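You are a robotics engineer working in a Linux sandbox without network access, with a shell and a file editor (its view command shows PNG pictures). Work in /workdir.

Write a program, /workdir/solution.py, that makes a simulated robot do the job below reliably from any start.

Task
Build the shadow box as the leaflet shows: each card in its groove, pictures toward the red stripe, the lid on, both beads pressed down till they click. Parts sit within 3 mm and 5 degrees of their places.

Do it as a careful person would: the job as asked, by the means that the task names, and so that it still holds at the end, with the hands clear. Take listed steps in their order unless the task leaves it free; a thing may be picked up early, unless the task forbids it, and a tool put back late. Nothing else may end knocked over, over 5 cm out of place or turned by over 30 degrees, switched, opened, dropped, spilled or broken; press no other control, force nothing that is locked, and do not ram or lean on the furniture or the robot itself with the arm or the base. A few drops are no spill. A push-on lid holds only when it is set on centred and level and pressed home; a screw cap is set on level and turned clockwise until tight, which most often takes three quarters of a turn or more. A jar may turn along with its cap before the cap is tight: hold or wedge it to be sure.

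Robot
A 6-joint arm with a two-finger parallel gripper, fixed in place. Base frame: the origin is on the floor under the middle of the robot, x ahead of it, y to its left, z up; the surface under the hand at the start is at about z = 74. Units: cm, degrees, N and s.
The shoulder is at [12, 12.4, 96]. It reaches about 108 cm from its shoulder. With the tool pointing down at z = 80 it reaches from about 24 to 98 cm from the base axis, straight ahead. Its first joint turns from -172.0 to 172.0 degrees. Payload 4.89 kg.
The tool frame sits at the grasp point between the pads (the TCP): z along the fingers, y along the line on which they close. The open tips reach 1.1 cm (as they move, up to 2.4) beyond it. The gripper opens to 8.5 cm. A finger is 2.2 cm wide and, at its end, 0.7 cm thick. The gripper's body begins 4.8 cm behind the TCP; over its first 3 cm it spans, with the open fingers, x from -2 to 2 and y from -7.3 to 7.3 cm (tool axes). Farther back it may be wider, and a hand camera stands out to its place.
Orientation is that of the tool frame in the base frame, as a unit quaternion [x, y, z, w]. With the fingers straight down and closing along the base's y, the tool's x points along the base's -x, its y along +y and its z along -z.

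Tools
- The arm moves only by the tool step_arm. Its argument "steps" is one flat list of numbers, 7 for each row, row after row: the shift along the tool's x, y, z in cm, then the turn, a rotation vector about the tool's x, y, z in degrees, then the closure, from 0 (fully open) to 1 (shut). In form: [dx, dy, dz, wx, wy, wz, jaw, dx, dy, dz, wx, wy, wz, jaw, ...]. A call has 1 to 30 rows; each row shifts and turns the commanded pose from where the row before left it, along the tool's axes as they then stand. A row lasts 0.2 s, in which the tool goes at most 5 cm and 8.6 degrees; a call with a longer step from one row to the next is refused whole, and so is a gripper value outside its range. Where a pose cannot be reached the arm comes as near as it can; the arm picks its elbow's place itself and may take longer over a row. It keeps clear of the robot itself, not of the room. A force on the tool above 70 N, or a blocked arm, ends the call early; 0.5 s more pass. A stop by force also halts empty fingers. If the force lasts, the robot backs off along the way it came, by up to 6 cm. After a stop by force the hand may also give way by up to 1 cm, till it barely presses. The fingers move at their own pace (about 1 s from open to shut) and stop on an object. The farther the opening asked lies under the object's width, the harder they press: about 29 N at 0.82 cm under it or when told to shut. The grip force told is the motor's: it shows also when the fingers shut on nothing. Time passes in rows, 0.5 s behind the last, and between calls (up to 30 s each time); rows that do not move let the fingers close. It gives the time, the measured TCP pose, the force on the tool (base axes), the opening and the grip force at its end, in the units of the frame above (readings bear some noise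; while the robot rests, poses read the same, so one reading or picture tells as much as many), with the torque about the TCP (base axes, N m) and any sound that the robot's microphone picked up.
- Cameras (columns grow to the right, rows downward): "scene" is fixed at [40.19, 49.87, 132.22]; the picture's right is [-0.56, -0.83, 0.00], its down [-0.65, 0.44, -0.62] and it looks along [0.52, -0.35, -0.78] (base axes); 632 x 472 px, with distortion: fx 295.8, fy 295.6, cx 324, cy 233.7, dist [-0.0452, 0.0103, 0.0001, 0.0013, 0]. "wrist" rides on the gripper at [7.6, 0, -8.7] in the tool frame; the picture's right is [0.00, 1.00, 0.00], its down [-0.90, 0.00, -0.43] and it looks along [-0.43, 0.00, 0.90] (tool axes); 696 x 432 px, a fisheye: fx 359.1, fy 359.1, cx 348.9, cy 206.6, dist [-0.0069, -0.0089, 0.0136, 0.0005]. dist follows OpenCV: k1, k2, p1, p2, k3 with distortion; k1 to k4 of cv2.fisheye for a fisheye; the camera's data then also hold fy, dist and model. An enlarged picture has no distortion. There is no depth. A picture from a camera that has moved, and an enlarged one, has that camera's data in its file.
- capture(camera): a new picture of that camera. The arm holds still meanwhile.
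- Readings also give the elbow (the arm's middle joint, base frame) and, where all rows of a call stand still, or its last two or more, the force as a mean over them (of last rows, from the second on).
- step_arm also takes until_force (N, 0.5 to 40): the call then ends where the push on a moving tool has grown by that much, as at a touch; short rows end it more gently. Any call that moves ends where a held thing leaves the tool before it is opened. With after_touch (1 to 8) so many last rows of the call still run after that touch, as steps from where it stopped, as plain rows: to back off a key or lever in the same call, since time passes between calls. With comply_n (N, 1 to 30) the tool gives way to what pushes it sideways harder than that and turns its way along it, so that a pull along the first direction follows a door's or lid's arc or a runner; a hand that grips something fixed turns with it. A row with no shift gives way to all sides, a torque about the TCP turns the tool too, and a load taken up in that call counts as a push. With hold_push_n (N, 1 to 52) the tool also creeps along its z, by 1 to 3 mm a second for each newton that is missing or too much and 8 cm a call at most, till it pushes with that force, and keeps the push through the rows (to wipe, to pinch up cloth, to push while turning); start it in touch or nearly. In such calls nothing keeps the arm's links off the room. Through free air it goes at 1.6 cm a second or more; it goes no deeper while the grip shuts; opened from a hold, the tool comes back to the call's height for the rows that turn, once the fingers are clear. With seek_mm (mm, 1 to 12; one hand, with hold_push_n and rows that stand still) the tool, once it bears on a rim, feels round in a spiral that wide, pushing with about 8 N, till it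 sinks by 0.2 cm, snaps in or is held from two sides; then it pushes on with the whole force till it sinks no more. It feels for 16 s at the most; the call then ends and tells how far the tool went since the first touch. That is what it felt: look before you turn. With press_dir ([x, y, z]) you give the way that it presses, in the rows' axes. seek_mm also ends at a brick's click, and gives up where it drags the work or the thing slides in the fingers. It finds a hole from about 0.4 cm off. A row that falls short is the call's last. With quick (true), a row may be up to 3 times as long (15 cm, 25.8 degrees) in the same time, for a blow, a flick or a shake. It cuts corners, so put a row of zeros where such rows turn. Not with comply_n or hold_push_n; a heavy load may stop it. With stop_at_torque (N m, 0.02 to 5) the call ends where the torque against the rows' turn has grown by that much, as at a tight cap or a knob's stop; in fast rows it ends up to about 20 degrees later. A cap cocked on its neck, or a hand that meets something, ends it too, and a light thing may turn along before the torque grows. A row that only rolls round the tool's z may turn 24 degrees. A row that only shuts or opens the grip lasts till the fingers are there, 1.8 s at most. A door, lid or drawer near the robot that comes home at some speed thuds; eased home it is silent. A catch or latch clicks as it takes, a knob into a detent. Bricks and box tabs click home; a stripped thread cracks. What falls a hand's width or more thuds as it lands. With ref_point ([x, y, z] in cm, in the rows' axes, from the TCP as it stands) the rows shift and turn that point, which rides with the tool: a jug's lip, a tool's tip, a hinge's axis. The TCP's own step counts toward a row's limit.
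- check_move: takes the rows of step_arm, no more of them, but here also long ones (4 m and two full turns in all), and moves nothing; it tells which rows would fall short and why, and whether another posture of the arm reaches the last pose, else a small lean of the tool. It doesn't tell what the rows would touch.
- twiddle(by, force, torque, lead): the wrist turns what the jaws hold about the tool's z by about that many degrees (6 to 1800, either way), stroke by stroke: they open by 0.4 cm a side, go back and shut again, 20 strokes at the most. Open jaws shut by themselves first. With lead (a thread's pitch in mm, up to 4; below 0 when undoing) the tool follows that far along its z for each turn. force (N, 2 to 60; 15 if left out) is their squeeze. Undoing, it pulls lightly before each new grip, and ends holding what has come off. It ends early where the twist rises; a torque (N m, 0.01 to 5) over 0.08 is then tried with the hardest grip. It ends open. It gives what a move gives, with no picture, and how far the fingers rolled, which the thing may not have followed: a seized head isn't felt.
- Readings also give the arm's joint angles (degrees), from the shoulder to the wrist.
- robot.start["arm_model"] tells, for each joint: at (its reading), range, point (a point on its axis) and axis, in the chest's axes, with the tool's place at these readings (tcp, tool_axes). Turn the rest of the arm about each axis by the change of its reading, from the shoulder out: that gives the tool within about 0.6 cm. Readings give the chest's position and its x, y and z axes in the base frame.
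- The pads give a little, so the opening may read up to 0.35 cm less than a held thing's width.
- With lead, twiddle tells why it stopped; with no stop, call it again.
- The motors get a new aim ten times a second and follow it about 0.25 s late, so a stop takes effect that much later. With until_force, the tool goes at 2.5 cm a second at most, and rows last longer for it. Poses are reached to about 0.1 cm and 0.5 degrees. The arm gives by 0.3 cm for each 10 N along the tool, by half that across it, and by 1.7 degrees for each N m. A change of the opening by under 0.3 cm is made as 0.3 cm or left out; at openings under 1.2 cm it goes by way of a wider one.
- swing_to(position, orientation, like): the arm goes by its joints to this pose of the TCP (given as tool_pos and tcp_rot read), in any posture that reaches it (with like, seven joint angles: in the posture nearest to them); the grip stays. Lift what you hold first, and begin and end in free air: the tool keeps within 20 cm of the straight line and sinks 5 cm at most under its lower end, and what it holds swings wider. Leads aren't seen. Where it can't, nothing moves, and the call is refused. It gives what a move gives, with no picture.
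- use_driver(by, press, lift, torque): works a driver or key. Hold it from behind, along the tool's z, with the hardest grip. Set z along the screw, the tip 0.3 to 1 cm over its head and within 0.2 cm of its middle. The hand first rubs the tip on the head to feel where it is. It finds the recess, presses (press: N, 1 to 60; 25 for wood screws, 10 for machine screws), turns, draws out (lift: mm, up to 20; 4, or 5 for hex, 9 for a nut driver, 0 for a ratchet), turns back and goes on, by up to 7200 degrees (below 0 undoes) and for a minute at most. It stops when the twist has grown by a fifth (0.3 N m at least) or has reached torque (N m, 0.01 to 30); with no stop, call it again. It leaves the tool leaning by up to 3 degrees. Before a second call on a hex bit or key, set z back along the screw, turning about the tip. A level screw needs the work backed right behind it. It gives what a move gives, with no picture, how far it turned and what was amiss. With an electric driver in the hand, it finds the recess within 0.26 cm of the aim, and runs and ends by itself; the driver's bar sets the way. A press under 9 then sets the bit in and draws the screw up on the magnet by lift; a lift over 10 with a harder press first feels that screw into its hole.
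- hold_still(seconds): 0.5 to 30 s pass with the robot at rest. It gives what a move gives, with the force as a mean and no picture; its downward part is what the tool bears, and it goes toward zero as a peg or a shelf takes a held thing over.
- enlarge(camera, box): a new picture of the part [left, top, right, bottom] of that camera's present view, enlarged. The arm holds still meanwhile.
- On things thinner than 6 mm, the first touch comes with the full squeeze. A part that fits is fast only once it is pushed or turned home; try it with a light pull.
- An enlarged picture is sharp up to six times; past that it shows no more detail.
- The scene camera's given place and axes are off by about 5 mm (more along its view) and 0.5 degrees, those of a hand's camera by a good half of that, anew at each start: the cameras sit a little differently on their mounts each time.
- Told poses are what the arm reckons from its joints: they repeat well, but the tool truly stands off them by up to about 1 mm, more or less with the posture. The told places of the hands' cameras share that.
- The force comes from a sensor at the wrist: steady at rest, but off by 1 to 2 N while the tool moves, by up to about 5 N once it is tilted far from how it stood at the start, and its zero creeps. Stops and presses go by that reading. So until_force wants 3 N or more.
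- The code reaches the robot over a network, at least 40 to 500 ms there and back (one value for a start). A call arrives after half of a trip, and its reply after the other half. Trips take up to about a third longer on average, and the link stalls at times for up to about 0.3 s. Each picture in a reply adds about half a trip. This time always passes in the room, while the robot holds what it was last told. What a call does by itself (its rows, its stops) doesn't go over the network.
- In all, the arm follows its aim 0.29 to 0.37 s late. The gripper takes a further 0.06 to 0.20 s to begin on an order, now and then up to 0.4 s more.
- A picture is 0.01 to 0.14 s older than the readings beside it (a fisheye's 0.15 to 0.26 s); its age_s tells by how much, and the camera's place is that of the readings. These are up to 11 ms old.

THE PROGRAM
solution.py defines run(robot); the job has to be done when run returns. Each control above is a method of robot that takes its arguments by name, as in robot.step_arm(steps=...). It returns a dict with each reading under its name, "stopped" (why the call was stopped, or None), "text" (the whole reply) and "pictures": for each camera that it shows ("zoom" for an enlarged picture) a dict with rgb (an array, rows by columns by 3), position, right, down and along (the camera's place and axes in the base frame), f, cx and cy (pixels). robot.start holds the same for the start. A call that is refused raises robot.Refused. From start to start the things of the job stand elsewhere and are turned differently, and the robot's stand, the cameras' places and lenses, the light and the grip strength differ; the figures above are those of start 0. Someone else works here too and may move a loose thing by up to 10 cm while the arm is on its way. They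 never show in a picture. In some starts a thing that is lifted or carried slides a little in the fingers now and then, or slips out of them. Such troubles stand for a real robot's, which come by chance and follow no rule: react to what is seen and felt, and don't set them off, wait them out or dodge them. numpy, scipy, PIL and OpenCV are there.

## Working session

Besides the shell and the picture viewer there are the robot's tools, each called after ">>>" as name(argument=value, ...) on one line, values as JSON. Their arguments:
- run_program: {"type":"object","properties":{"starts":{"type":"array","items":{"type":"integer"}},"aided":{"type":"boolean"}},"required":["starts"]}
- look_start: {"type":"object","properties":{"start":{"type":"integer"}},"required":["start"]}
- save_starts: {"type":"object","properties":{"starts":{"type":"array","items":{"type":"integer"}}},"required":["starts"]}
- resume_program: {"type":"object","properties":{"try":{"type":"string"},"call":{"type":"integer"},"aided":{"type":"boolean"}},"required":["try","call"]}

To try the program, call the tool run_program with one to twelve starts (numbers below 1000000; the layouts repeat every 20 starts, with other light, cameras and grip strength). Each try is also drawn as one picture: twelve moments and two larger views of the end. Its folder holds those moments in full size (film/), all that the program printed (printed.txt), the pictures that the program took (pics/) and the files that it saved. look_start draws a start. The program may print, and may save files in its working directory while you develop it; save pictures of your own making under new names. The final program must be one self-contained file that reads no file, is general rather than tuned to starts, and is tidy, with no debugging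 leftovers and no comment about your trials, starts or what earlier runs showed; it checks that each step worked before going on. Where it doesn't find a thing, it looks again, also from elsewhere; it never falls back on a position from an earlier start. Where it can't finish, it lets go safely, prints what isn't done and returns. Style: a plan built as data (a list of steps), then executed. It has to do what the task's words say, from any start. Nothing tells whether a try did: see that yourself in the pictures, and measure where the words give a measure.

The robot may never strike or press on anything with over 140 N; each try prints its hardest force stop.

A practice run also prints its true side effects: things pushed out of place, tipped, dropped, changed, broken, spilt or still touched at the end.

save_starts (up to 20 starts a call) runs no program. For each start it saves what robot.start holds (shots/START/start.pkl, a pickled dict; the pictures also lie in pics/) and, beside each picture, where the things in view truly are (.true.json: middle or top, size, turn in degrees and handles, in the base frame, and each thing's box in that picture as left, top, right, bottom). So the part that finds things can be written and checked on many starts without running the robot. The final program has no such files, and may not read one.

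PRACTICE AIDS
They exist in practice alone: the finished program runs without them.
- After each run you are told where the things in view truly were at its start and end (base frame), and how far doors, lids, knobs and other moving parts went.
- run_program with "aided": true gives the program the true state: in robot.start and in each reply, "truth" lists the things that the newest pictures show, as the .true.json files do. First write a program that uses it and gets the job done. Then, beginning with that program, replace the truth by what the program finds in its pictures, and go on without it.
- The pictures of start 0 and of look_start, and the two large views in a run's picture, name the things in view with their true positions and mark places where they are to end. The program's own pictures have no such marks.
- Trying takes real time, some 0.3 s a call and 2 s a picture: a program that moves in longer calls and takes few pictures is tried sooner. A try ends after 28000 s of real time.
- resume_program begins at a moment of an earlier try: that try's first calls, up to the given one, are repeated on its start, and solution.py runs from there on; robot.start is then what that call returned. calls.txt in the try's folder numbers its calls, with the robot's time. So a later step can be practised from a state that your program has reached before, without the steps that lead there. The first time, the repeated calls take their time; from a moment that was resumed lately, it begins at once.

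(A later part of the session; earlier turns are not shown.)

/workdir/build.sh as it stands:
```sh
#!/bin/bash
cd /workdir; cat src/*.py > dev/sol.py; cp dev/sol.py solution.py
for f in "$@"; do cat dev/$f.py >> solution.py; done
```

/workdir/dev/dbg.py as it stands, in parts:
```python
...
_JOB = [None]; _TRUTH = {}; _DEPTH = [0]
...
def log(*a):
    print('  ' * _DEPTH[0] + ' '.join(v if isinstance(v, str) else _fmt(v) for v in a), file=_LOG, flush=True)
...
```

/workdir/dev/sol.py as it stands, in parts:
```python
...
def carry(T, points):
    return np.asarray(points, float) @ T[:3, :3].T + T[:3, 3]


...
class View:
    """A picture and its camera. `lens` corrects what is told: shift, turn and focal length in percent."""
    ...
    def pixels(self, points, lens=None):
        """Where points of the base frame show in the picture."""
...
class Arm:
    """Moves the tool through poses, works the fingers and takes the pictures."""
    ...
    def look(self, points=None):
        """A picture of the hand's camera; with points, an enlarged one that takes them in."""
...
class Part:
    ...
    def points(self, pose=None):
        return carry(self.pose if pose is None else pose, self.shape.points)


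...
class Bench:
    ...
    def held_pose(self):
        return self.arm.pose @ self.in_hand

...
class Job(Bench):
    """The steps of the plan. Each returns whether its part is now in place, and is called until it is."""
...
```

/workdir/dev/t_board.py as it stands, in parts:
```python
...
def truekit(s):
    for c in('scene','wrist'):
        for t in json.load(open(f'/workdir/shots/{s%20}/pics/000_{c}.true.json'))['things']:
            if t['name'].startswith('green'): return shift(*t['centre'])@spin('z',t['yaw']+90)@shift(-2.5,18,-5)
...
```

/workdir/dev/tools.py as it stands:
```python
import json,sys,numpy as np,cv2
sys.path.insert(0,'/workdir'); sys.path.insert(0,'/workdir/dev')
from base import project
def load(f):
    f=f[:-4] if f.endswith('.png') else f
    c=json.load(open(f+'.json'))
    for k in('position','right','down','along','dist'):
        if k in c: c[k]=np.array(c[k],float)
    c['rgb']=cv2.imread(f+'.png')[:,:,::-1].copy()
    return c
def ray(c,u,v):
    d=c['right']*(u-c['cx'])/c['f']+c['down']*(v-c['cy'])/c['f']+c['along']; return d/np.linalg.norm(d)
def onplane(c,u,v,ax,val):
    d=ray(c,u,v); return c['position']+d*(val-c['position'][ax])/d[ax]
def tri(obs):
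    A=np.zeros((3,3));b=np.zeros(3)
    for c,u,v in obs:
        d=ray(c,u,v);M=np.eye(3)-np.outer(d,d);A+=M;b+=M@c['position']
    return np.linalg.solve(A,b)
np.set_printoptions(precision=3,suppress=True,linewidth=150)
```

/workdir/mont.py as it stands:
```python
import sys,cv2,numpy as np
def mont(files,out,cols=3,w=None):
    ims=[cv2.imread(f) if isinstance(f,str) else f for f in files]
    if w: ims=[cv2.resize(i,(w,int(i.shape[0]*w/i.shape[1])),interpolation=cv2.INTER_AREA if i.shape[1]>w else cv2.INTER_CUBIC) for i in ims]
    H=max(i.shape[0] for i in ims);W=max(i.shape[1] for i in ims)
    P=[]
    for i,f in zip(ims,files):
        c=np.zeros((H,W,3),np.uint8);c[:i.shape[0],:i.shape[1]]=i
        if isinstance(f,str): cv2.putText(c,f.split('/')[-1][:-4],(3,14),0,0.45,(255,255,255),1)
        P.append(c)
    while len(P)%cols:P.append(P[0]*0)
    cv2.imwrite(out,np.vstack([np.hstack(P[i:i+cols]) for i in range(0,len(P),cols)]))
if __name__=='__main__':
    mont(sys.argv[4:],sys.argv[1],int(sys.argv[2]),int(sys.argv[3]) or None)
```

```bash
cd /workdir && P=runs/011_start0/pics; python mont.py /tmp/m.png 4 0 $P/057_zoom.png $P/068_zoom.png $P/071_zoom.png $P/101_zoom.png $P/127_zoom.png $P/169_zoom.png $P/185_zoom.png $P/205_zoom.png; cat $P/185_zoom.json; python -c "
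import cv2; print(cv2.imread('/tmp/m.png').shape)"
```

```text
{"position": [54.09, 37.62, 106.13], "right": [1.0, -0.0044, 0.0037], "down": [-0.0058, -0.7931, 0.6091], "along": [0.0002, -0.6091, -0.7931], "f": 781.6, "cx": 297.8, "cy": 553.5, "age_s": 0.211}(1392, 2784, 3)
```

View /tmp/m.png

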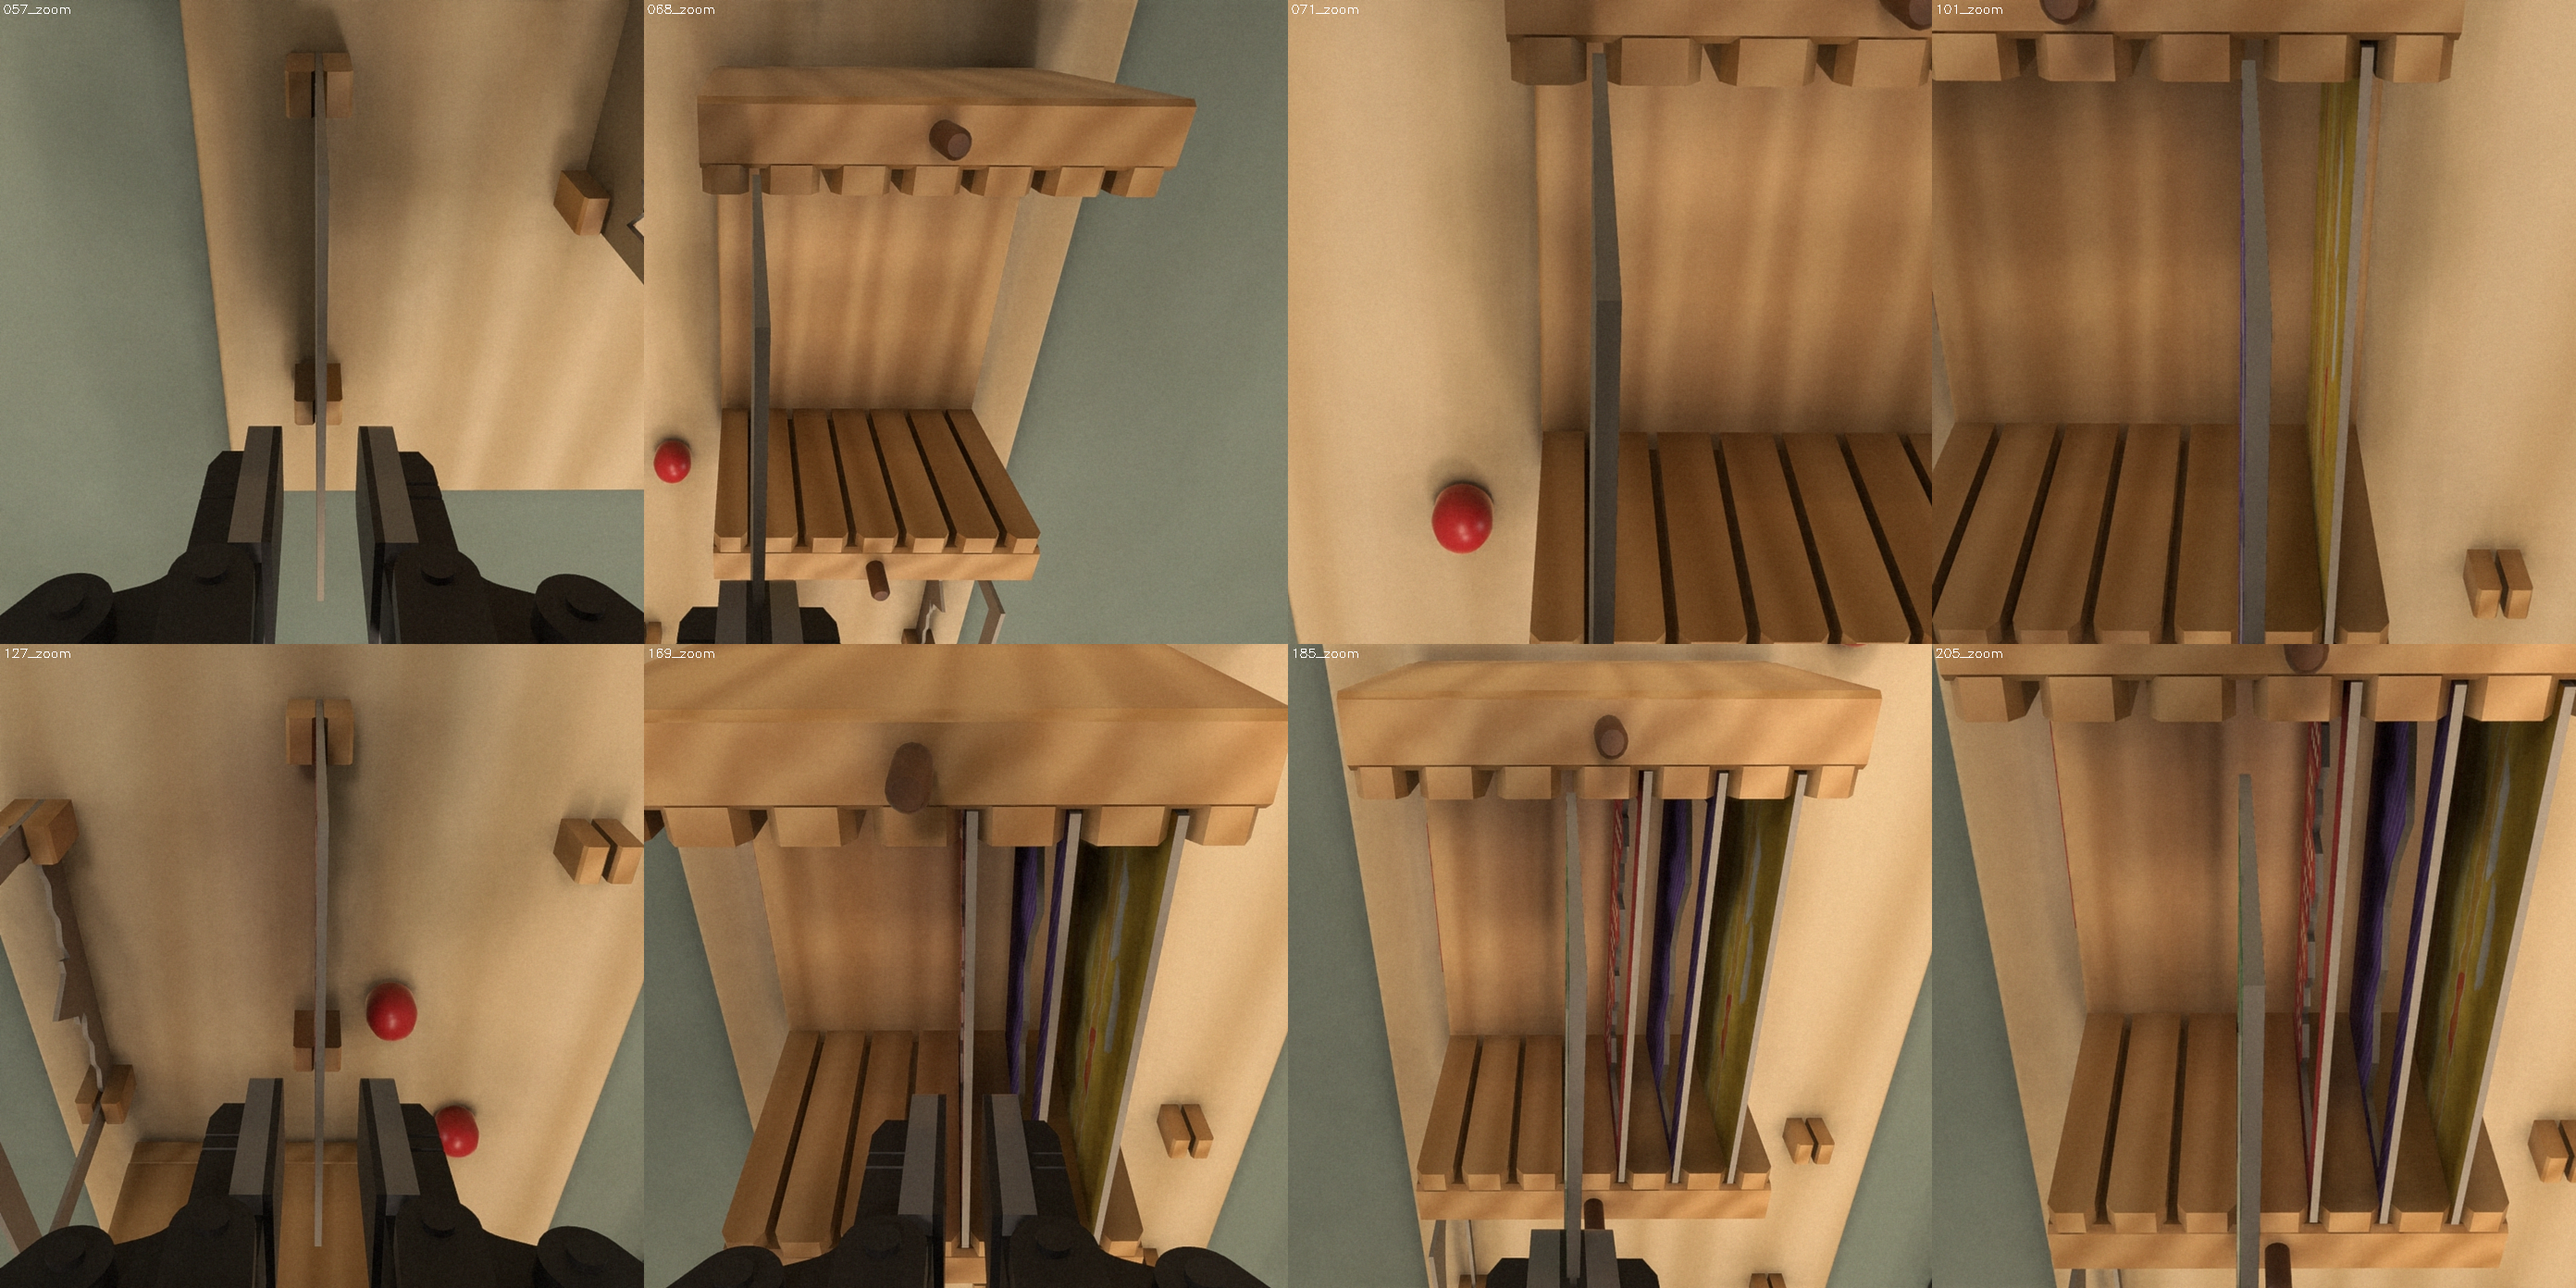

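```bash
cd /workdir && sed -n 44,72p runs/011_start0/calls.txt | cut -c1-200; cat dev/t_board.py | head -30; python - <<'E'
import sys,pickle,json,numpy as np
sys.path.insert(0,'dev')
np.set_printoptions(precision=1,suppress=True)
import glob
for i in range(20):
    s=pickle.load(open(f'shots/{i}/start.pkl','rb'))
    p=s['pictures']['scene']
    f=glob.glob(f'shots/{i}/pics/*scene*true.json')[0]
    t=json.load(open(f)); t=t if isinstance(t,list) else t.get('things',t)
    c=[x for x in t if 'case' in x['name']][0]
    a=np.radians(c['yaw']+90); R=np.array([[np.cos(a),-np.sin(a),0],[np.sin(a),np.cos(a),0],[0,0,1]])
    e=R.T@(np.array(p['position'])-[c['centre'][0],c['centre'][1],75.05]); sh=R.T@(np.array([0,0,96])-[c['centre'][0],c['centre'][1],75.05])
    print(i,'case',c['centre'],'cam in kit',e,'base in kit',sh,'f',round(p['f']),p['rgb'].shape)
E
```

```text
44 133.8 s step_arm
45 134.9 s hold_still
46 135.0 s enlarge
47 136.1 s step_arm
48 136.9 s step_arm
49 137.8 s step_arm
50 138.7 s step_arm
51 141.0 s step_arm
52 142.7 s step_arm
53 144.5 s step_arm
54 148.3 s step_arm
55 149.4 s hold_still
56 149.6 s enlarge
57 150.9 s hold_still
58 151.0 s enlarge
59 152.5 s step_arm
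60 153.4 s step_arm
61 154.3 s step_arm
62 155.2 s step_arm
63 158.2 s step_arm
64 162.3 s step_arm
65 164.4 s step_arm
66 166.2 s step_arm
67 167.9 s step_arm
68 169.0 s hold_still
69 169.1 s enlarge
70 175.6 s step_arm
71 177.3 s step_arm
72 178.4 s hold_still
from tools import *
from sol import *
import pickle,time
def truekit(s):
    for c in('scene','wrist'):
        for t in json.load(open(f'/workdir/shots/{s%20}/pics/000_{c}.true.json'))['things']:
            if t['name'].startswith('green'): return shift(*t['centre'])@spin('z',t['yaw']+90)@shift(-2.5,18,-5)
if __name__=='__main__':
  for s in range(20):
    d=pickle.load(open(f'shots/{s}/start.pkl','rb')); v=View(d['pictures']['scene']); t=time.time()
    sc,K=find_board(v); t=time.time()-t
    K2,sup=fit_pose([v],BOARD_SHAPE,K,[3,3,.01,.01,.01,3],(8,5,3,2))
    sl,L=find_leaflet(v,K2)
    print(s,round(sc,3),step_between(truekit(s),K)[[0,1,5]],step_between(truekit(s),K2)[[0,1,5]],round(sup,2),round(t,2),'leaf',round(sl,2),step_between(truekit(s),L@shift(9.65))[[0,1,5]])Traceback (most recent call last):
  File "<stdin>", line 10, in <module>
IndexError: list index out of range
```

```bash
cd /workdir/dev && python - <<'E'
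from t_board import *
np.set_printoptions(precision=1,suppress=True)
ims=[]
for i in range(20):
    s=pickle.load(open(f'../shots/{i}/start.pkl','rb'))
    p=s['pictures']['scene']; K=truekit(i); v=View(p)
    print(i,'cam in kit',carry(inv(K),p['position']),'base',carry(inv(K),[0,0,96]),'f',round(p['f']),'case top px',v.pixels(carry(K,[0,0,11.8])),'card top',v.pixels(carry(K,[0,0,24])), 'cam',np.array(p['position']))
E
```

```text
0 cam in kit [-14.8  21.9  57.1] base [-55.  -28.   20.9] f 296 case top px [381.  286.4] card top [394.2 244.2] cam [ 40.2  49.9 132.2]
1 cam in kit [-19.8  26.9  73.1] base [-60.  -38.   20.9] f 292 case top px [404.8 300.8] card top [418.8 273.8] cam [ 40.2  64.9 148.2]
2 cam in kit [-20.   36.9  73.1] base [-60.  -28.   20.9] f 280 case top px [272.4 146.6] card top [262.2 113.7] cam [ 40.   64.9 148.2]
3 cam in kit [-32.8  36.8  57.2] base [-55.  -28.   20.9] f 343 case top px [393.3 284.4] card top [401.7 231.7] cam [ 22.2  64.8 132.3]
4 cam in kit [-25.   56.8  73.1] base [-65.   -8.   20.9] f 292 case top px [201.5 208. ] card top [184.6 175.5] cam [ 40.   64.8 148.2]
5 cam in kit [-14.9  11.9  73.1] base [-55.  -38.   20.9] f 284 case top px [297.6 261.8] card top [291.9 242.9] cam [ 40.1  49.9 148.2]
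6 cam in kit [-14.9  41.8  73.1] base [-55.  -23.   20.9] f 278 case top px [321.8 203.9] card top [321.4 173.2] cam [ 40.1  64.8 148.2]
7 cam in kit [-14.9  21.9  57.1] base [-55.  -28.   20.9] f 306 case top px [384.2 245. ] card top [399.5 201.8] cam [ 40.1  49.9 132.2]
8 cam in kit [-24.9  66.8  73.2] base [-65.    2.   20.9] f 324 case top px [383.8 216.3] card top [389.8 181. ] cam [ 40.1  64.8 148.2]
9 cam in kit [-25.9 -49.6  73.2] base [-65.  -18.   20.9] f 280 case top px [320.6 258. ] card top [320.2 227. ] cam [  5.2 -49.9 148.3]
10 cam in kit [-49.8  17.   73.1] base [-55.  -33.   20.9] f 257 case top px [378.5 198.9] card top [386.7 169.7] cam [  5.2  50.  148.2]
11 cam in kit [-32.8  16.9  57.1] base [-55.  -33.   20.9] f 307 case top px [362.7 228.3] card top [370.4 180. ] cam [ 22.2  49.9 132.2]
12 cam in kit [-24.8  51.8  57.2] base [-65.    2.   20.9] f 319 case top px [405.4 258.5] card top [414.4 211.6] cam [ 40.2  49.8 132.3]
13 cam in kit [  9.1 -35.6  73.1] base [-65.  -18.   20.9] f 266 case top px [457.3 297.6] card top [483.8 278.9] cam [ 39.9 -64.8 148.2]
14 cam in kit [-14.8  21.9  57.1] base [-55.  -28.   20.9] f 279 case top px [357.5 276.2] card top [365.2 235.8] cam [ 40.2  49.9 132.2]
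15 cam in kit [-32.8  16.9  57.2] base [-55.  -33.   20.9] f 308 case top px [315.7 271.3] card top [314.2 223.2] cam [ 22.2  49.9 132.2]
16 cam in kit [-24.9  41.8  57.1] base [-65.  -23.   20.9] f 344 case top px [315.2 196.5] card top [313.8 142.6] cam [ 40.1  64.8 132.2]
17 cam in kit [-15.   26.9  73.1] base [-55.  -38.   20.9] f 329 case top px [199.2 248.8] card top [172.4 226.7] cam [ 40.   64.9 148.2]
18 cam in kit [-32.8  46.8  73.2] base [-55.  -18.   20.9] f 300 case top px [378.9 305. ] card top [384.1 270.9] cam [ 22.2  64.8 148.3]
19 cam in kit [-32.8  36.9  73.1] base [-55.  -28.   20.9] f 314 case top px [383.2 256.2] card top [391.1 221.9] cam [ 22.2  64.9 148.2]
```

View /workdir/runs/011_start0/film.png

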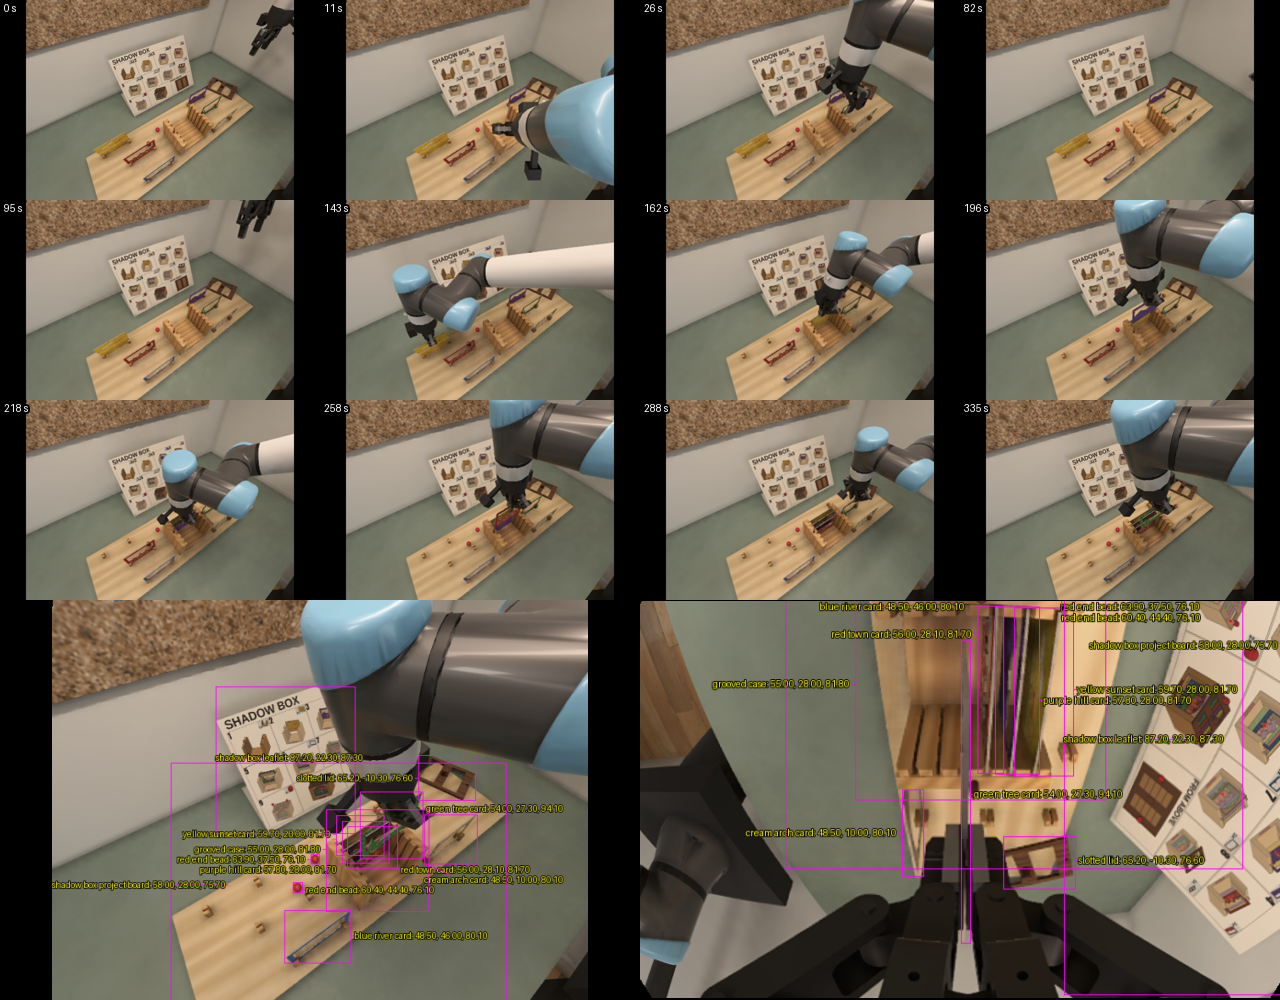

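```bash
cd /workdir && ls runs/011_start0/film; grep -h "in tool" runs/00[78]*/log.txt | head -70 | cut -c1-150; cat old/src1/60_job.py | sed -n 1,200p | grep -n "def \|lean\|depth" | head -40
```

```text
00_0s.png
01_11s.png
02_26s.png
03_82s.png
04_95s.png
05_143s.png
06_162s.png
07_196s.png
08_218s.png
09_258s.png
10_288s.png
11_335s.png
      truth yellow sunset card (59.7, 28.1, 92.4) -90.0 1 in tool [0.055 0.035 6.11 ]
      truth purple hill card (57.8, 28.0, 92.2) -90.0 0 in tool [ 0.06 -0.03  6.17]
      truth red town card (56.0, 28.0, 92.3) -90.0 0 in tool [ 0.079 -0.014  6.14 ]
      truth green tree card (54.1, 28.0, 92.2) -90.0 0 in tool [0.01  0.022 6.2  ]
      truth blue river card (52.2, 28.0, 92.4) -90.0 0 in tool [ 0.01 -0.03  6.12]
      truth cream arch card (48.4, 10.0, 80.1) -90.0 1 in tool [0.001 0.011 6.1  ]
      truth cream arch card (50.2, 28.1, 92.2) -90.0 0 in tool [ 0.054 -0.017  6.07 ]
      truth yellow sunset card (87.3, -20.8, 80.1) -135.0 1 in tool [-0.026  0.084  6.01 ]
      truth yellow sunset card (62.0, -36.8, 92.2) -134.0 0 in tool [-0.109  0.011  6.08 ]
      truth purple hill card (60.7, -35.3, 92.4) -134.0 0 in tool [-0.023  0.042  5.93 ]
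      truth purple hill card (60.8, -35.3, 81.7) -135.0 0 in tool [0.007 0.215 8.95 ]
      truth red town card (59.3, -34.1, 92.3) -134.0 1 in tool [-0.163  0.019  5.98 ]
      truth green tree card (47.8, -47.8, 80.1) -135.0 1 in tool [-0.053 -0.008  6.01 ]
      truth green tree card (58.0, -32.5, 92.2) -134.0 0 in tool [-0.032  0.047  6.04 ]
      truth blue river card (56.8, -31.2, 92.2) -135.0 0 in tool [0.033 0.036 5.97 ]
      truth cream arch card (55.3, -29.9, 92.3) -135.0 0 in tool [-0.103  0.03   6.02 ]
      truth cream arch card (55.3, -29.9, 81.7) -135.0 0 in tool [-0.064 -0.021  8.99 ]
      truth yellow sunset card (64.7, 28.0, 92.5) -90.0 0 in tool [-0.01  -0.036  5.99 ]
      truth yellow sunset card (64.8, 27.9, 81.7) -90.0 0 in tool [-0.106  0.039  8.94 ]
      truth purple hill card (71.6, 10.0, 80.1) -90.0 1 in tool [-0.023 -0.027  5.83 ]
      truth purple hill card (62.9, 28.0, 92.4) -90.0 0 in tool [0.042 0.022 5.85 ]
      truth red town card (61.0, 28.0, 92.5) -90.0 0 in tool [0.056 0.07  5.94 ]
      truth red town card (61.0, 28.0, 81.7) -90.0 0 in tool [0.005 0.07  8.91 ]
      truth green tree card (59.1, 28.0, 92.5) -90.0 1 in tool [0.034 0.039 5.95 ]
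      truth green tree card (59.1, 28.0, 81.7) -90.0 0 in tool [0.045 0.01  8.95 ]
      truth blue river card (53.5, 46.0, 80.1) -90.0 1 in tool [-0.01   0.103  5.94 ]
      truth blue river card (57.3, 27.9, 92.5) -90.0 1 in tool [-0.045  0.061  6.   ]
      truth blue river card (57.2, 28.0, 81.7) -90.0 0 in tool [0.014 0.04  8.92 ]
      truth cream arch card (55.4, 28.1, 92.4) -90.0 0 in tool [0.11 0.04 6.01]
      truth yellow sunset card (66.6, 57.0, 80.1) -90.0 2 in tool [ 0.437 -0.152  6.161]
      truth yellow sunset card (59.7, 28.1, 92.3) -91.0 0 in tool [ 0.451 -0.007  6.221]
      truth purple hill card (66.5, 10.0, 80.1) -90.0 1 in tool [0.371 0.067 6.261]
      truth purple hill card (57.9, 28.1, 92.3) -91.0 0 in tool [0.305 0.052 6.322]
      truth red town card (57.7, 49.0, 80.1) -90.0 1 in tool [ 0.326 -0.042  6.149]
      truth red town card (56.0, 28.0, 92.3) -91.0 0 in tool [0.272 0.038 6.16 ]
      truth green tree card (57.3, 10.0, 80.1) -90.0 1 in tool [0.331 0.091 6.181]
      truth green tree card (53.9, 28.2, 92.4) -91.0 0 in tool [ 0.362 -0.02   6.131]
      truth blue river card (48.6, 46.0, 80.1) -91.0 0 in tool [0.084 0.043 6.28 ]
      truth cream arch card (48.2, 10.0, 80.1) -91.0 1 in tool [0.127 0.102 6.312]
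      truth cream arch card (50.1, 28.0, 92.3) -91.0 0 in tool [0.16  0.039 6.33 ]
      truth yellow sunset card (76.4, 37.0, 80.1) -90.0 1 in tool [ 0.033 -0.007  6.07 ]
      truth yellow sunset card (59.7, 22.9, 92.4) -90.0 1 in tool [-0.015 -0.012  5.85 ]
      truth yellow sunset card (59.8, 23.0, 81.7) -90.0 0 in tool [-0.112  0.123  8.83 ]
      truth purple hill card (57.8, 23.1, 92.4) -90.0 0 in tool [0.03 0.06 5.85]
      truth purple hill card (57.9, 23.0, 81.7) -90.0 0 in tool [0.03 0.12 8.85]
      truth red town card (56.1, 23.0, 92.4) -90.0 0 in tool [-0.08  0.1   5.85]
      truth red town card (56.0, 23.0, 81.7) -90.0 0 in tool [-0.08  0.07  8.8 ]
      truth green tree card (57.5, 5.0, 80.1) -90.0 1 in tool [-0.054  0.119  5.841]
      truth green tree card (54.0, 23.1, 92.4) -90.0 0 in tool [-0.032  0.112  5.8  ]
      truth green tree card (54.1, 23.0, 81.7) -90.0 0 in tool [0.066 0.325 8.887]
      truth blue river card (52.3, 23.1, 92.4) -90.0 0 in tool [-0.026  0.11   5.87 ]
      truth blue river card (52.2, 22.9, 81.7) -90.0 0 in tool [-0.093  0.157  8.951]
      truth cream arch card (50.3, 22.9, 92.6) -90.0 0 in tool [-0.104  0.068  5.76 ]
      truth cream arch card (50.3, 22.9, 81.7) -90.0 0 in tool [-0.147  0.168  8.82 ]
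      truth yellow sunset card (66.5, 57.0, 80.1) -90.0 1 in tool [-0.082  0.105  5.93 ]
      truth yellow sunset card (59.8, 27.9, 92.5) -90.0 1 in tool [-0.072 -0.016  5.96 ]
      truth yellow sunset card (59.7, 28.0, 81.7) -90.0 0 in tool [ 0.068 -0.037  8.99 ]
      truth purple hill card (57.9, 27.9, 92.3) -90.0 0 in tool [-0.089  0.025  5.96 ]
      truth red town card (56.0, 28.1, 92.4) -90.0 0 in tool [0.058 0.102 5.92 ]
      truth red town card (56.0, 28.0, 81.7) -90.0 0 in tool [-0.007  0.033  8.93 ]
      truth green tree card (54.1, 28.0, 92.4) -90.0 0 in tool [-0.078  0.065  5.93 ]
      truth blue river card (52.4, 28.1, 92.3) -90.0 0 in tool [0.086 0.087 5.9  ]
      truth blue river card (52.2, 28.0, 81.7) -90.0 0 in tool [0.11 0.03 8.96]
      truth cream arch card (48.6, 10.0, 80.1) -90.0 1 in tool [0.064 0.023 5.99 ]
      truth cream arch card (50.2, 28.1, 92.3) -90.0 0 in tool [0.061 0.022 6.07 ]
      truth cream arch card (50.3, 28.0, 81.7) -90.0 0 in tool [0.053 0.047 8.99 ]
      truth yellow sunset card (69.6, -2.1, 92.4) -90.0 0 in tool [-0.085  0.058  5.9  ]
      truth yellow sunset card (69.8, -2.0, 81.7) -90.0 0 in tool [0.075 0.14  8.881]
      truth purple hill card (67.9, -1.9, 92.2) -90.0 0 in tool [0.085 0.049 5.97 ]
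      truth purple hill card (67.9, -2.0, 81.7) -90.0 0 in tool [0.004 0.193 8.97 ]
8:def groove_x(groove):
14:    def __init__(self, robot):
18:    def go(self, pose, height):
21:    def survey(self):
35:    def calibrate(self):
37:        for x, heading, lean in ((-13, 180, 35), (0, 270, 0), (0, 90, 0)):
38:            self.go(self.kit @ shift(x, 0, 22) @ pointing_down(heading, lean), 22)
45:        def kit_of(x):
54:    def track_case(self, view, cover=()):
59:    def card(self, stand, groove):
91:def run(robot):
```

```bash
cd /workdir && cat > dev/exp1.py <<'E'


def _peek(job, tag):
    arm = job.arm
    r = arm.robot.capture(camera="wrist")
    name = job.held.name if job.held else None
    for t in r.get("truth", []):
        if t["name"] == name:
            log(tag, 'true-est', np.array(t["centre"]) - job.held_pose()[:3, 3], 'tilt', t["tilt"], 'in_hand', job.in_hand[:3, 3], 'F', arm.force, arm.reading['finger_force'])
_rise = Arm.rise
def rise(self, by, stride=1.5, force=None):
    job = _JOB[0]
    if job.held and by == 2.5: _peek(job, 'shut')
    r = _rise(self, by, stride, force)
    if job.held and by == 2.5: _peek(job, 'risen')
    return r
Arm.rise = rise
def measure_held_card(self):
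    _peek(self, 'hover')
    self.arm.look(self.held.points(self.held_pose()))
Job.measure_held_card = measure_held_card
PLAN = PLAN[:6]
E
./build.sh exp1 dbg
```

```text
(no output)
```

>>> run_program(starts=[0,12], aided=true)

```text
start 0: the program ran to its end; ended at 643 s after 307 calls; force stops 0; side effects: none; picture: runs/012_start0/film.png
truly, at the start (base frame, cm): yellow sunset card middle [66.5, 57.0, 80.1], turned -90.0 degrees; purple hill card middle [66.5, 10.0, 80.1], turned -90.0 degrees; red town card middle [57.5, 49.0, 80.1], turned -90.0 degrees; green tree card middle [57.5, 10.0, 80.1], turned -90.0 degrees; blue river card middle [48.5, 46.0, 80.1], turned -90.0 degrees; cream arch card middle [48.5, 10.0, 80.1], turned -90.0 degrees; slotted lid middle [65.2, -10.3, 76.6], turned -160.0 degrees; red end bead middle [63.9, 37.5, 76.1], turned 68.0 degrees; red end bead middle [60.4, 44.4, 76.1], turned -79.0 degrees
truly, at the end (base frame, cm): yellow sunset card middle [59.8, 27.8, 81.7], turned -91.0 degrees; purple hill card middle [57.8, 27.9, 81.7], turned -91.0 degrees; red town card middle [55.9, 28.0, 81.7], turned -91.0 degrees; green tree card middle [54.0, 27.9, 81.7], turned -91.0 degrees; blue river card middle [52.2, 27.9, 81.7], turned -90.0 degrees; cream arch card middle [48.5, 10.0, 80.1], turned -90.0 degrees; slotted lid middle [65.2, -10.3, 76.6], turned -160.0 degrees; red end bead middle [63.9, 37.5, 76.1], turned 68.0 degrees; red end bead middle [60.4, 44.4, 76.1], turned -79.0 degrees; grooved case middle [55.0, 28.0, 81.8], turned -91.0 degrees; shadow box project board middle [58.0, 28.0, 75.7], turned -90.0 degrees
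cream arch card: no way to take it
cream arch card: no way to take it
cream arch card: no way to take it
cream arch card: no way to take it
cream arch card: no way to take it
cream arch card: no way to take it
cream arch card: no way to take it
cream arch card: no way to take it

start 12: the program ran to its end; ended at 741 s after 312 calls; force stops 0; side effects: none; picture: runs/012_start12/film.png
truly, at the start (base frame, cm): yellow sunset card middle [76.5, 27.0, 80.1], turned -90.0 degrees; purple hill card middle [76.5, -20.0, 80.1], turned -90.0 degrees; red town card middle [67.5, 19.0, 80.1], turned -90.0 degrees; green tree card middle [67.5, -20.0, 80.1], turned -90.0 degrees; blue river card middle [58.5, 16.0, 80.1], turned -90.0 degrees; cream arch card middle [58.5, -20.0, 80.1], turned -90.0 degrees; slotted lid middle [75.2, -43.1, 76.6], turned 135.0 degrees; red end bead middle [64.5, 30.0, 76.1], turned 45.0 degrees; red end bead middle [71.0, 10.4, 76.1], turned -65.0 degrees
truly, at the end (base frame, cm): yellow sunset card middle [69.8, -2.1, 81.7], turned -90.0 degrees; purple hill card middle [67.8, -2.1, 81.7], turned -90.0 degrees; red town card middle [65.9, -2.1, 81.7], turned -90.0 degrees; green tree card middle [64.0, -2.1, 81.7], turned -90.0 degrees; blue river card middle [62.1, -2.1, 81.7], turned -90.0 degrees; cream arch card middle [58.5, -20.0, 80.1], turned -90.0 degrees; slotted lid middle [75.2, -43.1, 76.6], turned 135.0 degrees; red end bead middle [64.5, 30.0, 76.1], turned 45.0 degrees; red end bead middle [71.0, 10.4, 76.1], turned -65.0 degrees; grooved case middle [65.0, -2.0, 81.8], turned -90.0 degrees; shadow box project board middle [68.0, -2.0, 75.7], turned -90.0 degrees
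cream arch card: no way to take it
cream arch card: no way to take it
cream arch card: no way to take it
cream arch card: no way to take it
cream arch card: no way to take it
cream arch card: no way to take it
cream arch card: no way to take it
cream arch card: no way to take it
```

```bash
cd /workdir && grep -h "true-est\|stopped\|TROUBLE" runs/012_start0/log.txt | cut -c1-170| head -40; echo; grep -h "hover\|stopped" runs/012_start12/log.txt | cut -c1-170 | head -14; cd runs/012_start0/pics; ls *zoom.png | tr '\n' ' '
```

```text
    shut true-est [-0.03 -0.04  0.03] tilt 0 in_hand [0.74 0.07 5.99] F [-0.71 -0.25  0.29] 23.00
    risen true-est [ 0.02 -0.01  0.02] tilt 0 in_hand [0.74 0.07 5.99] F [-0.6 -0.2 -1. ] 22.70
  hover true-est [0.01 0.   0.11] tilt 0 in_hand [0.74 0.07 5.99] F [-0.29  0.03 -0.22] 22.60
  #68 stopped in row 10 touch [-0.7 -0.3  0.5] w 0.20 <[ 4.76 -0.09  6.6 ] r[  0.1 -90.2  -0.1]>
    shut true-est [-0.03 -0.    0.08] tilt 0 in_hand [ 0.76 -0.    5.95] F [-1.16  0.68 -0.15] 23.00
    risen true-est [-0.01 -0.04  0.1 ] tilt 0 in_hand [ 0.76 -0.    5.95] F [-1.1  0.7 -1.2] 22.40
  hover true-est [-0.07 -0.02  0.11] tilt 0 in_hand [ 0.76 -0.    5.95] F [-0.85  0.42  0.09] 22.40
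  #97 stopped in row 17 touch [-0.7  1.1 -0.7] w 0.20 <[ 2.86 -0.02  8.19] r[  0.4 -90.1  -0.2]>
  hover true-est [-0.06 -0.04  0.13] tilt 1 in_hand [ 0.76 -0.    5.95] F [-0.8  0.6 -0.8] 22.90
  #108 stopped in row 11 touch [-1.6  0.4  0.3] w 0.20 <[ 2.92 -0.04  6.59] r[ -0.1 -89.8   0.1]>
    shut true-est [-0.15 -0.01  0.05] tilt 1 in_hand [0.76 0.05 5.96] F [-2.61  0.34 -0.14] 22.90
    risen true-est [-0.09 -0.03  0.03] tilt 0 in_hand [0.76 0.05 5.96] F [-1.1  0.4 -0.5] 22.70
  hover true-est [-0.07  0.04  0.05] tilt 0 in_hand [0.76 0.05 5.96] F [-0.88  0.58 -0.31] 22.50
  #138 stopped in row 10 touch [-0.3  0.   0.4] w 0.20 <[1.01 0.06 6.68] r[  0.  -89.8  -0.1]>
    shut true-est [0.04 0.1  0.04] tilt 1 in_hand [ 0.78 -0.07  5.93] F [ 0.46  0.6  -0.27] 22.80
    risen true-est [0.06 0.11 0.06] tilt 1 in_hand [ 0.78 -0.07  5.93] F [-0.9  0.3 -1.1] 22.60
  hover true-est [-0.02  0.15  0.05] tilt 0 in_hand [ 0.78 -0.07  5.93] F [-0.4   0.41 -0.02] 22.40
  #167 stopped in row 12 touch [-1.2  0.5 -1.2] w 0.20 <[-0.92  0.01 10.73] r[  0.1 -90.   -0.1]>
  hover true-est [0.05 0.08 0.04] tilt 0 in_hand [ 0.78 -0.07  5.93] F [-0.8  0.3 -1. ] 22.60
  #178 stopped in row 9: touch [-0.7  0.7  0.1] w 0.20 <[-0.9  -0.08  6.69] r[ -0.1 -89.8   0.2]>
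    shut true-est [-0.26 -0.03  0.03] tilt 0 in_hand [0.71 0.15 5.96] F [-0.94  0.44 -0.37] 22.40
    risen true-est [-0.24 -0.03  0.07] tilt 0 in_hand [0.71 0.15 5.96] F [-0.9  0.2 -1. ] 22.50
  hover true-est [-0.2  -0.08 -0.04] tilt 0 in_hand [0.71 0.15 5.96] F [-0.81  0.19 -0.38] 22.60
  #207 stopped in row 13 touch [ 0.5  1.  -0.9] w 0.20 <[-2.8   0.09 10.36] r[ -0.4 -89.8  -0.1]>
  hover true-est [-0.17  0.02 -0.02] tilt 1 in_hand [0.71 0.15 5.96] F [-1.   0.4 -1.2] 23.00
  #218 stopped in row 10 touch [-0.8  0.6  0.1] w 0.20 <[-2.75  0.    6.65] r[  0.2 -90.   -0.1]>
    !!TROUBLE no way to take it [call 222] line 1234
    !!TROUBLE no way to take it [call 235] line 1234
    !!TROUBLE no way to take it [call 247] line 1234
    !!TROUBLE no way to take it [call 259] line 1234
    !!TROUBLE no way to take it [call 271] line 1234
    !!TROUBLE no way to take it [call 283] line 1234
    !!TROUBLE no way to take it [call 295] line 1234
    !!TROUBLE no way to take it [call 307] line 1234

  hover true-est [ 0.16 -0.08  0.09] tilt 0 in_hand [ 0.75 -0.09  6.  ] F [ 0.21  0.43 -0.41] 14.00
  #67 stopped in row 17 touch [ 1.   0.2 -1.1] w 0.20 <[4.62 0.02 8.31] r[ -0.  -89.9  -0.3]>
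  hover true-est [ 0.12 -0.03  0.  ] tilt 0 in_hand [ 0.75 -0.09  6.  ] F [ 0.1  0.2 -0.8] 14.40
  #78 stopped in row 11 touch [-1.   0.4  0.2] w 0.20 <[ 4.7  -0.    6.57] r[  0.1 -90.1  -0. ]>
  hover true-est [0.01 0.09 0.02] tilt 0 in_hand [ 0.8  -0.01  5.96] F [ 0.12  0.42 -0.01] 13.50
  #104 stopped in row 10 touch [ 0.5  0.6 -0.3] w 0.20 <[ 2.82  0.02 16.47] r[ -0.4 -90.1  -0.1]>
  hover true-est [ 0.03  0.09 -0.01] tilt 0 in_hand [ 0.8  -0.01  5.96] F [-0.3  0.3 -0.7] 13.70
  #114 stopped in row 16 touch [-0.1  0.8 -0.8] w 0.20 <[ 2.95 -0.01  9.09] r[  0.2 -89.7  -0.1]>
  hover true-est [ 0.05  0.15 -0.21] tilt 1 in_hand [ 0.8  -0.01  5.96] F [ 0.4  0.8 -0.6] 14.00
  #125 stopped in row 9: touch [0.2 0.6 0.6] w 0.20 <[ 2.92 -0.04  6.92] r[ -0.2 -90.1   0.2]>
  hover true-est [-0.01  0.09  0.08] tilt 0 in_hand [ 0.69 -0.01  5.93] F [-0.16  0.15  0.11] 13.90
  #153 stopped in row 10 touch [-0.6 -0.2  0.7] w 0.20 <[ 1.06 -0.06  6.59] r[  0.1 -90.   -0.1]>
  hover true-est [0.1  0.08 0.04] tilt 0 in_hand [ 0.84 -0.04  6.02] F [0.35 0.09 0.24] 13.90
  #183 stopped in row 11 touch [-0.4  0.3  0.1] w 0.20 <[-0.94 -0.04  6.6 ] r[  0.3 -89.7   0. ]>
010_zoom.png 014_zoom.png 017_zoom.png 021_zoom.png 025_zoom.png 028_zoom.png 032_zoom.png 035_zoom.png 039_zoom.png 042_zoom.png 046_zoom.png 049_zoom.png 056_zoom.png 069_zoom.png 073_zoom.png 086_zoom.png 091_zoom.png 104_zoom.png 107_zoom.png 119_zoom.png 131_zoom.png 136_zoom.png 149_zoom.png 152_zoom.png 164_zoom.png 168_zoom.png 181_zoom.png 185_zoom.png 195_zoom.png 207_zoom.png 212_zoom.png 225_zoom.png 228_zoom.png 238_zoom.png 250_zoom.png 255_zoom.png 258_zoom.png 261_zoom.png 264_zoom.png 268_zoom.png 271_zoom.png 274_zoom.png 277_zoom.png 281_zoom.png 284_zoom.png 287_zoom.png 290_zoom.png 294_zoom.png 297_zoom.png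 300_zoom.png 303_zoom.png 307_zoom.png 310_zoom.png 313_zoom.png 316_zoom.png 320_zoom.png 323_zoom.png 326_zoom.png 329_zoom.png 333_zoom.png 336_zoom.png 339_zoom.png 342_zoom.png 
```

```bash
cd /workdir && P=runs/012_start0/pics; Q=runs/012_start12/pics; ls $Q/*zoom.png | xargs -n1 basename | head -32 | tr '\n' ' '; python mont.py /tmp/m.png 3 600 $P/073_zoom.png $P/107_zoom.png $P/228_zoom.png
```

```text
010_zoom.png 014_zoom.png 018_zoom.png 022_zoom.png 026_zoom.png 030_zoom.png 034_zoom.png 037_zoom.png 042_zoom.png 046_zoom.png 050_zoom.png 053_zoom.png 060_zoom.png 074_zoom.png 078_zoom.png 090_zoom.png 103_zoom.png 108_zoom.png 119_zoom.png 122_zoom.png 132_zoom.png 144_zoom.png 156_zoom.png 161_zoom.png 174_zoom.png 177_zoom.png 187_zoom.png 192_zoom.png 205_zoom.png 208_zoom.png 220_zoom.png 224_zoom.png xargs: basename: terminated by signal 13
```

View /tmp/m.png

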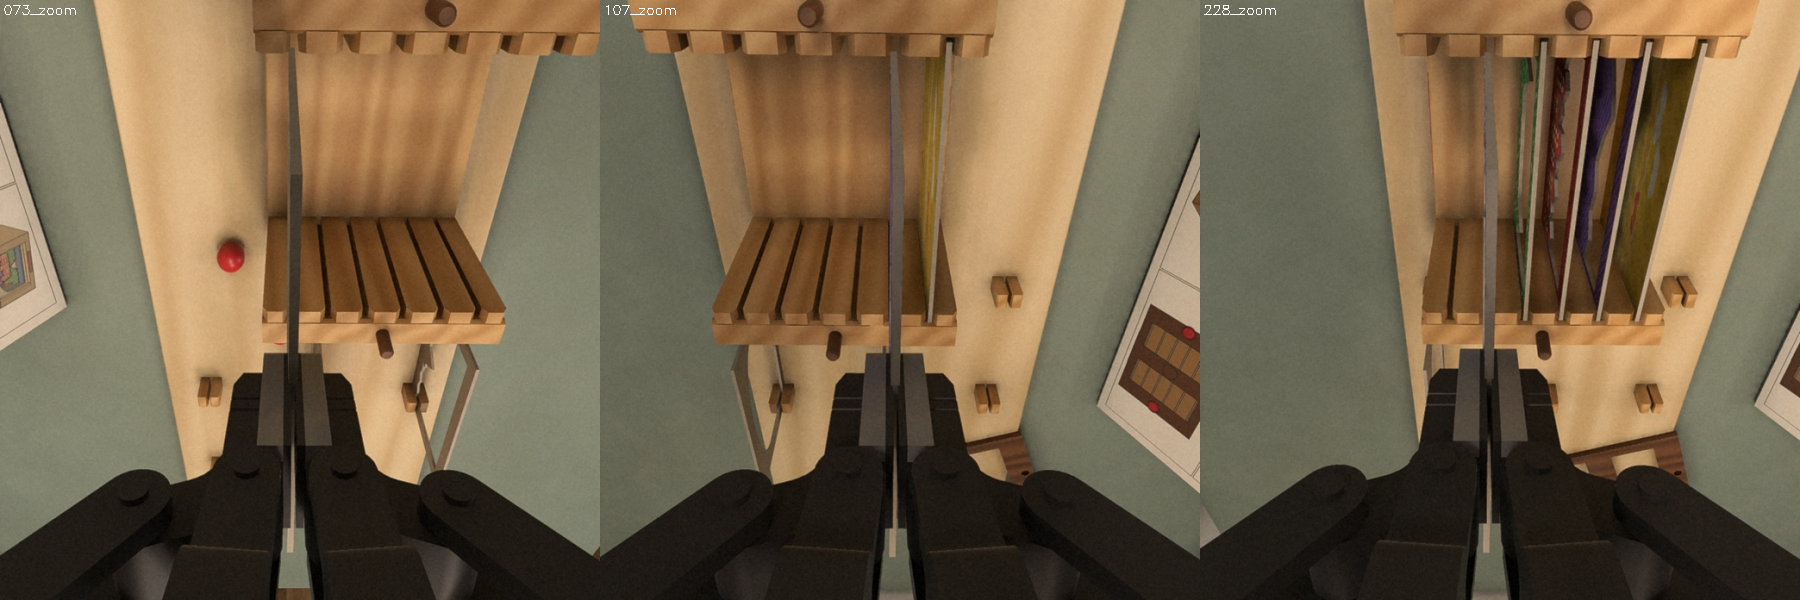

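```bash
cd /workdir && ls runs/010_start12/pics/*.png | xargs -n1 basename | tr '\n' ' '; P=runs/012_start0/pics; python mont.py /tmp/m.png 4 480 $P/039_zoom.png $P/042_zoom.png $P/046_zoom.png $P/049_zoom.png $P/025_zoom.png $P/028_zoom.png $P/032_zoom.png $P/035_zoom.png
```

```text
000_scene.png 000_wrist.png 005_wrist.png 009_zoom.png 013_zoom.png 017_zoom.png 021_zoom.png 025_zoom.png 029_zoom.png 033_zoom.png 037_zoom.png 041_zoom.png 045_zoom.png 049_zoom.png 053_zoom.png 059_scene.png 065_scene.png 071_scene.png 077_scene.png 083_scene.png 089_scene.png 095_scene.png 104_zoom.png 106_zoom.png 116_zoom.png 120_zoom.png 123_zoom.png 127_zoom.png 
```

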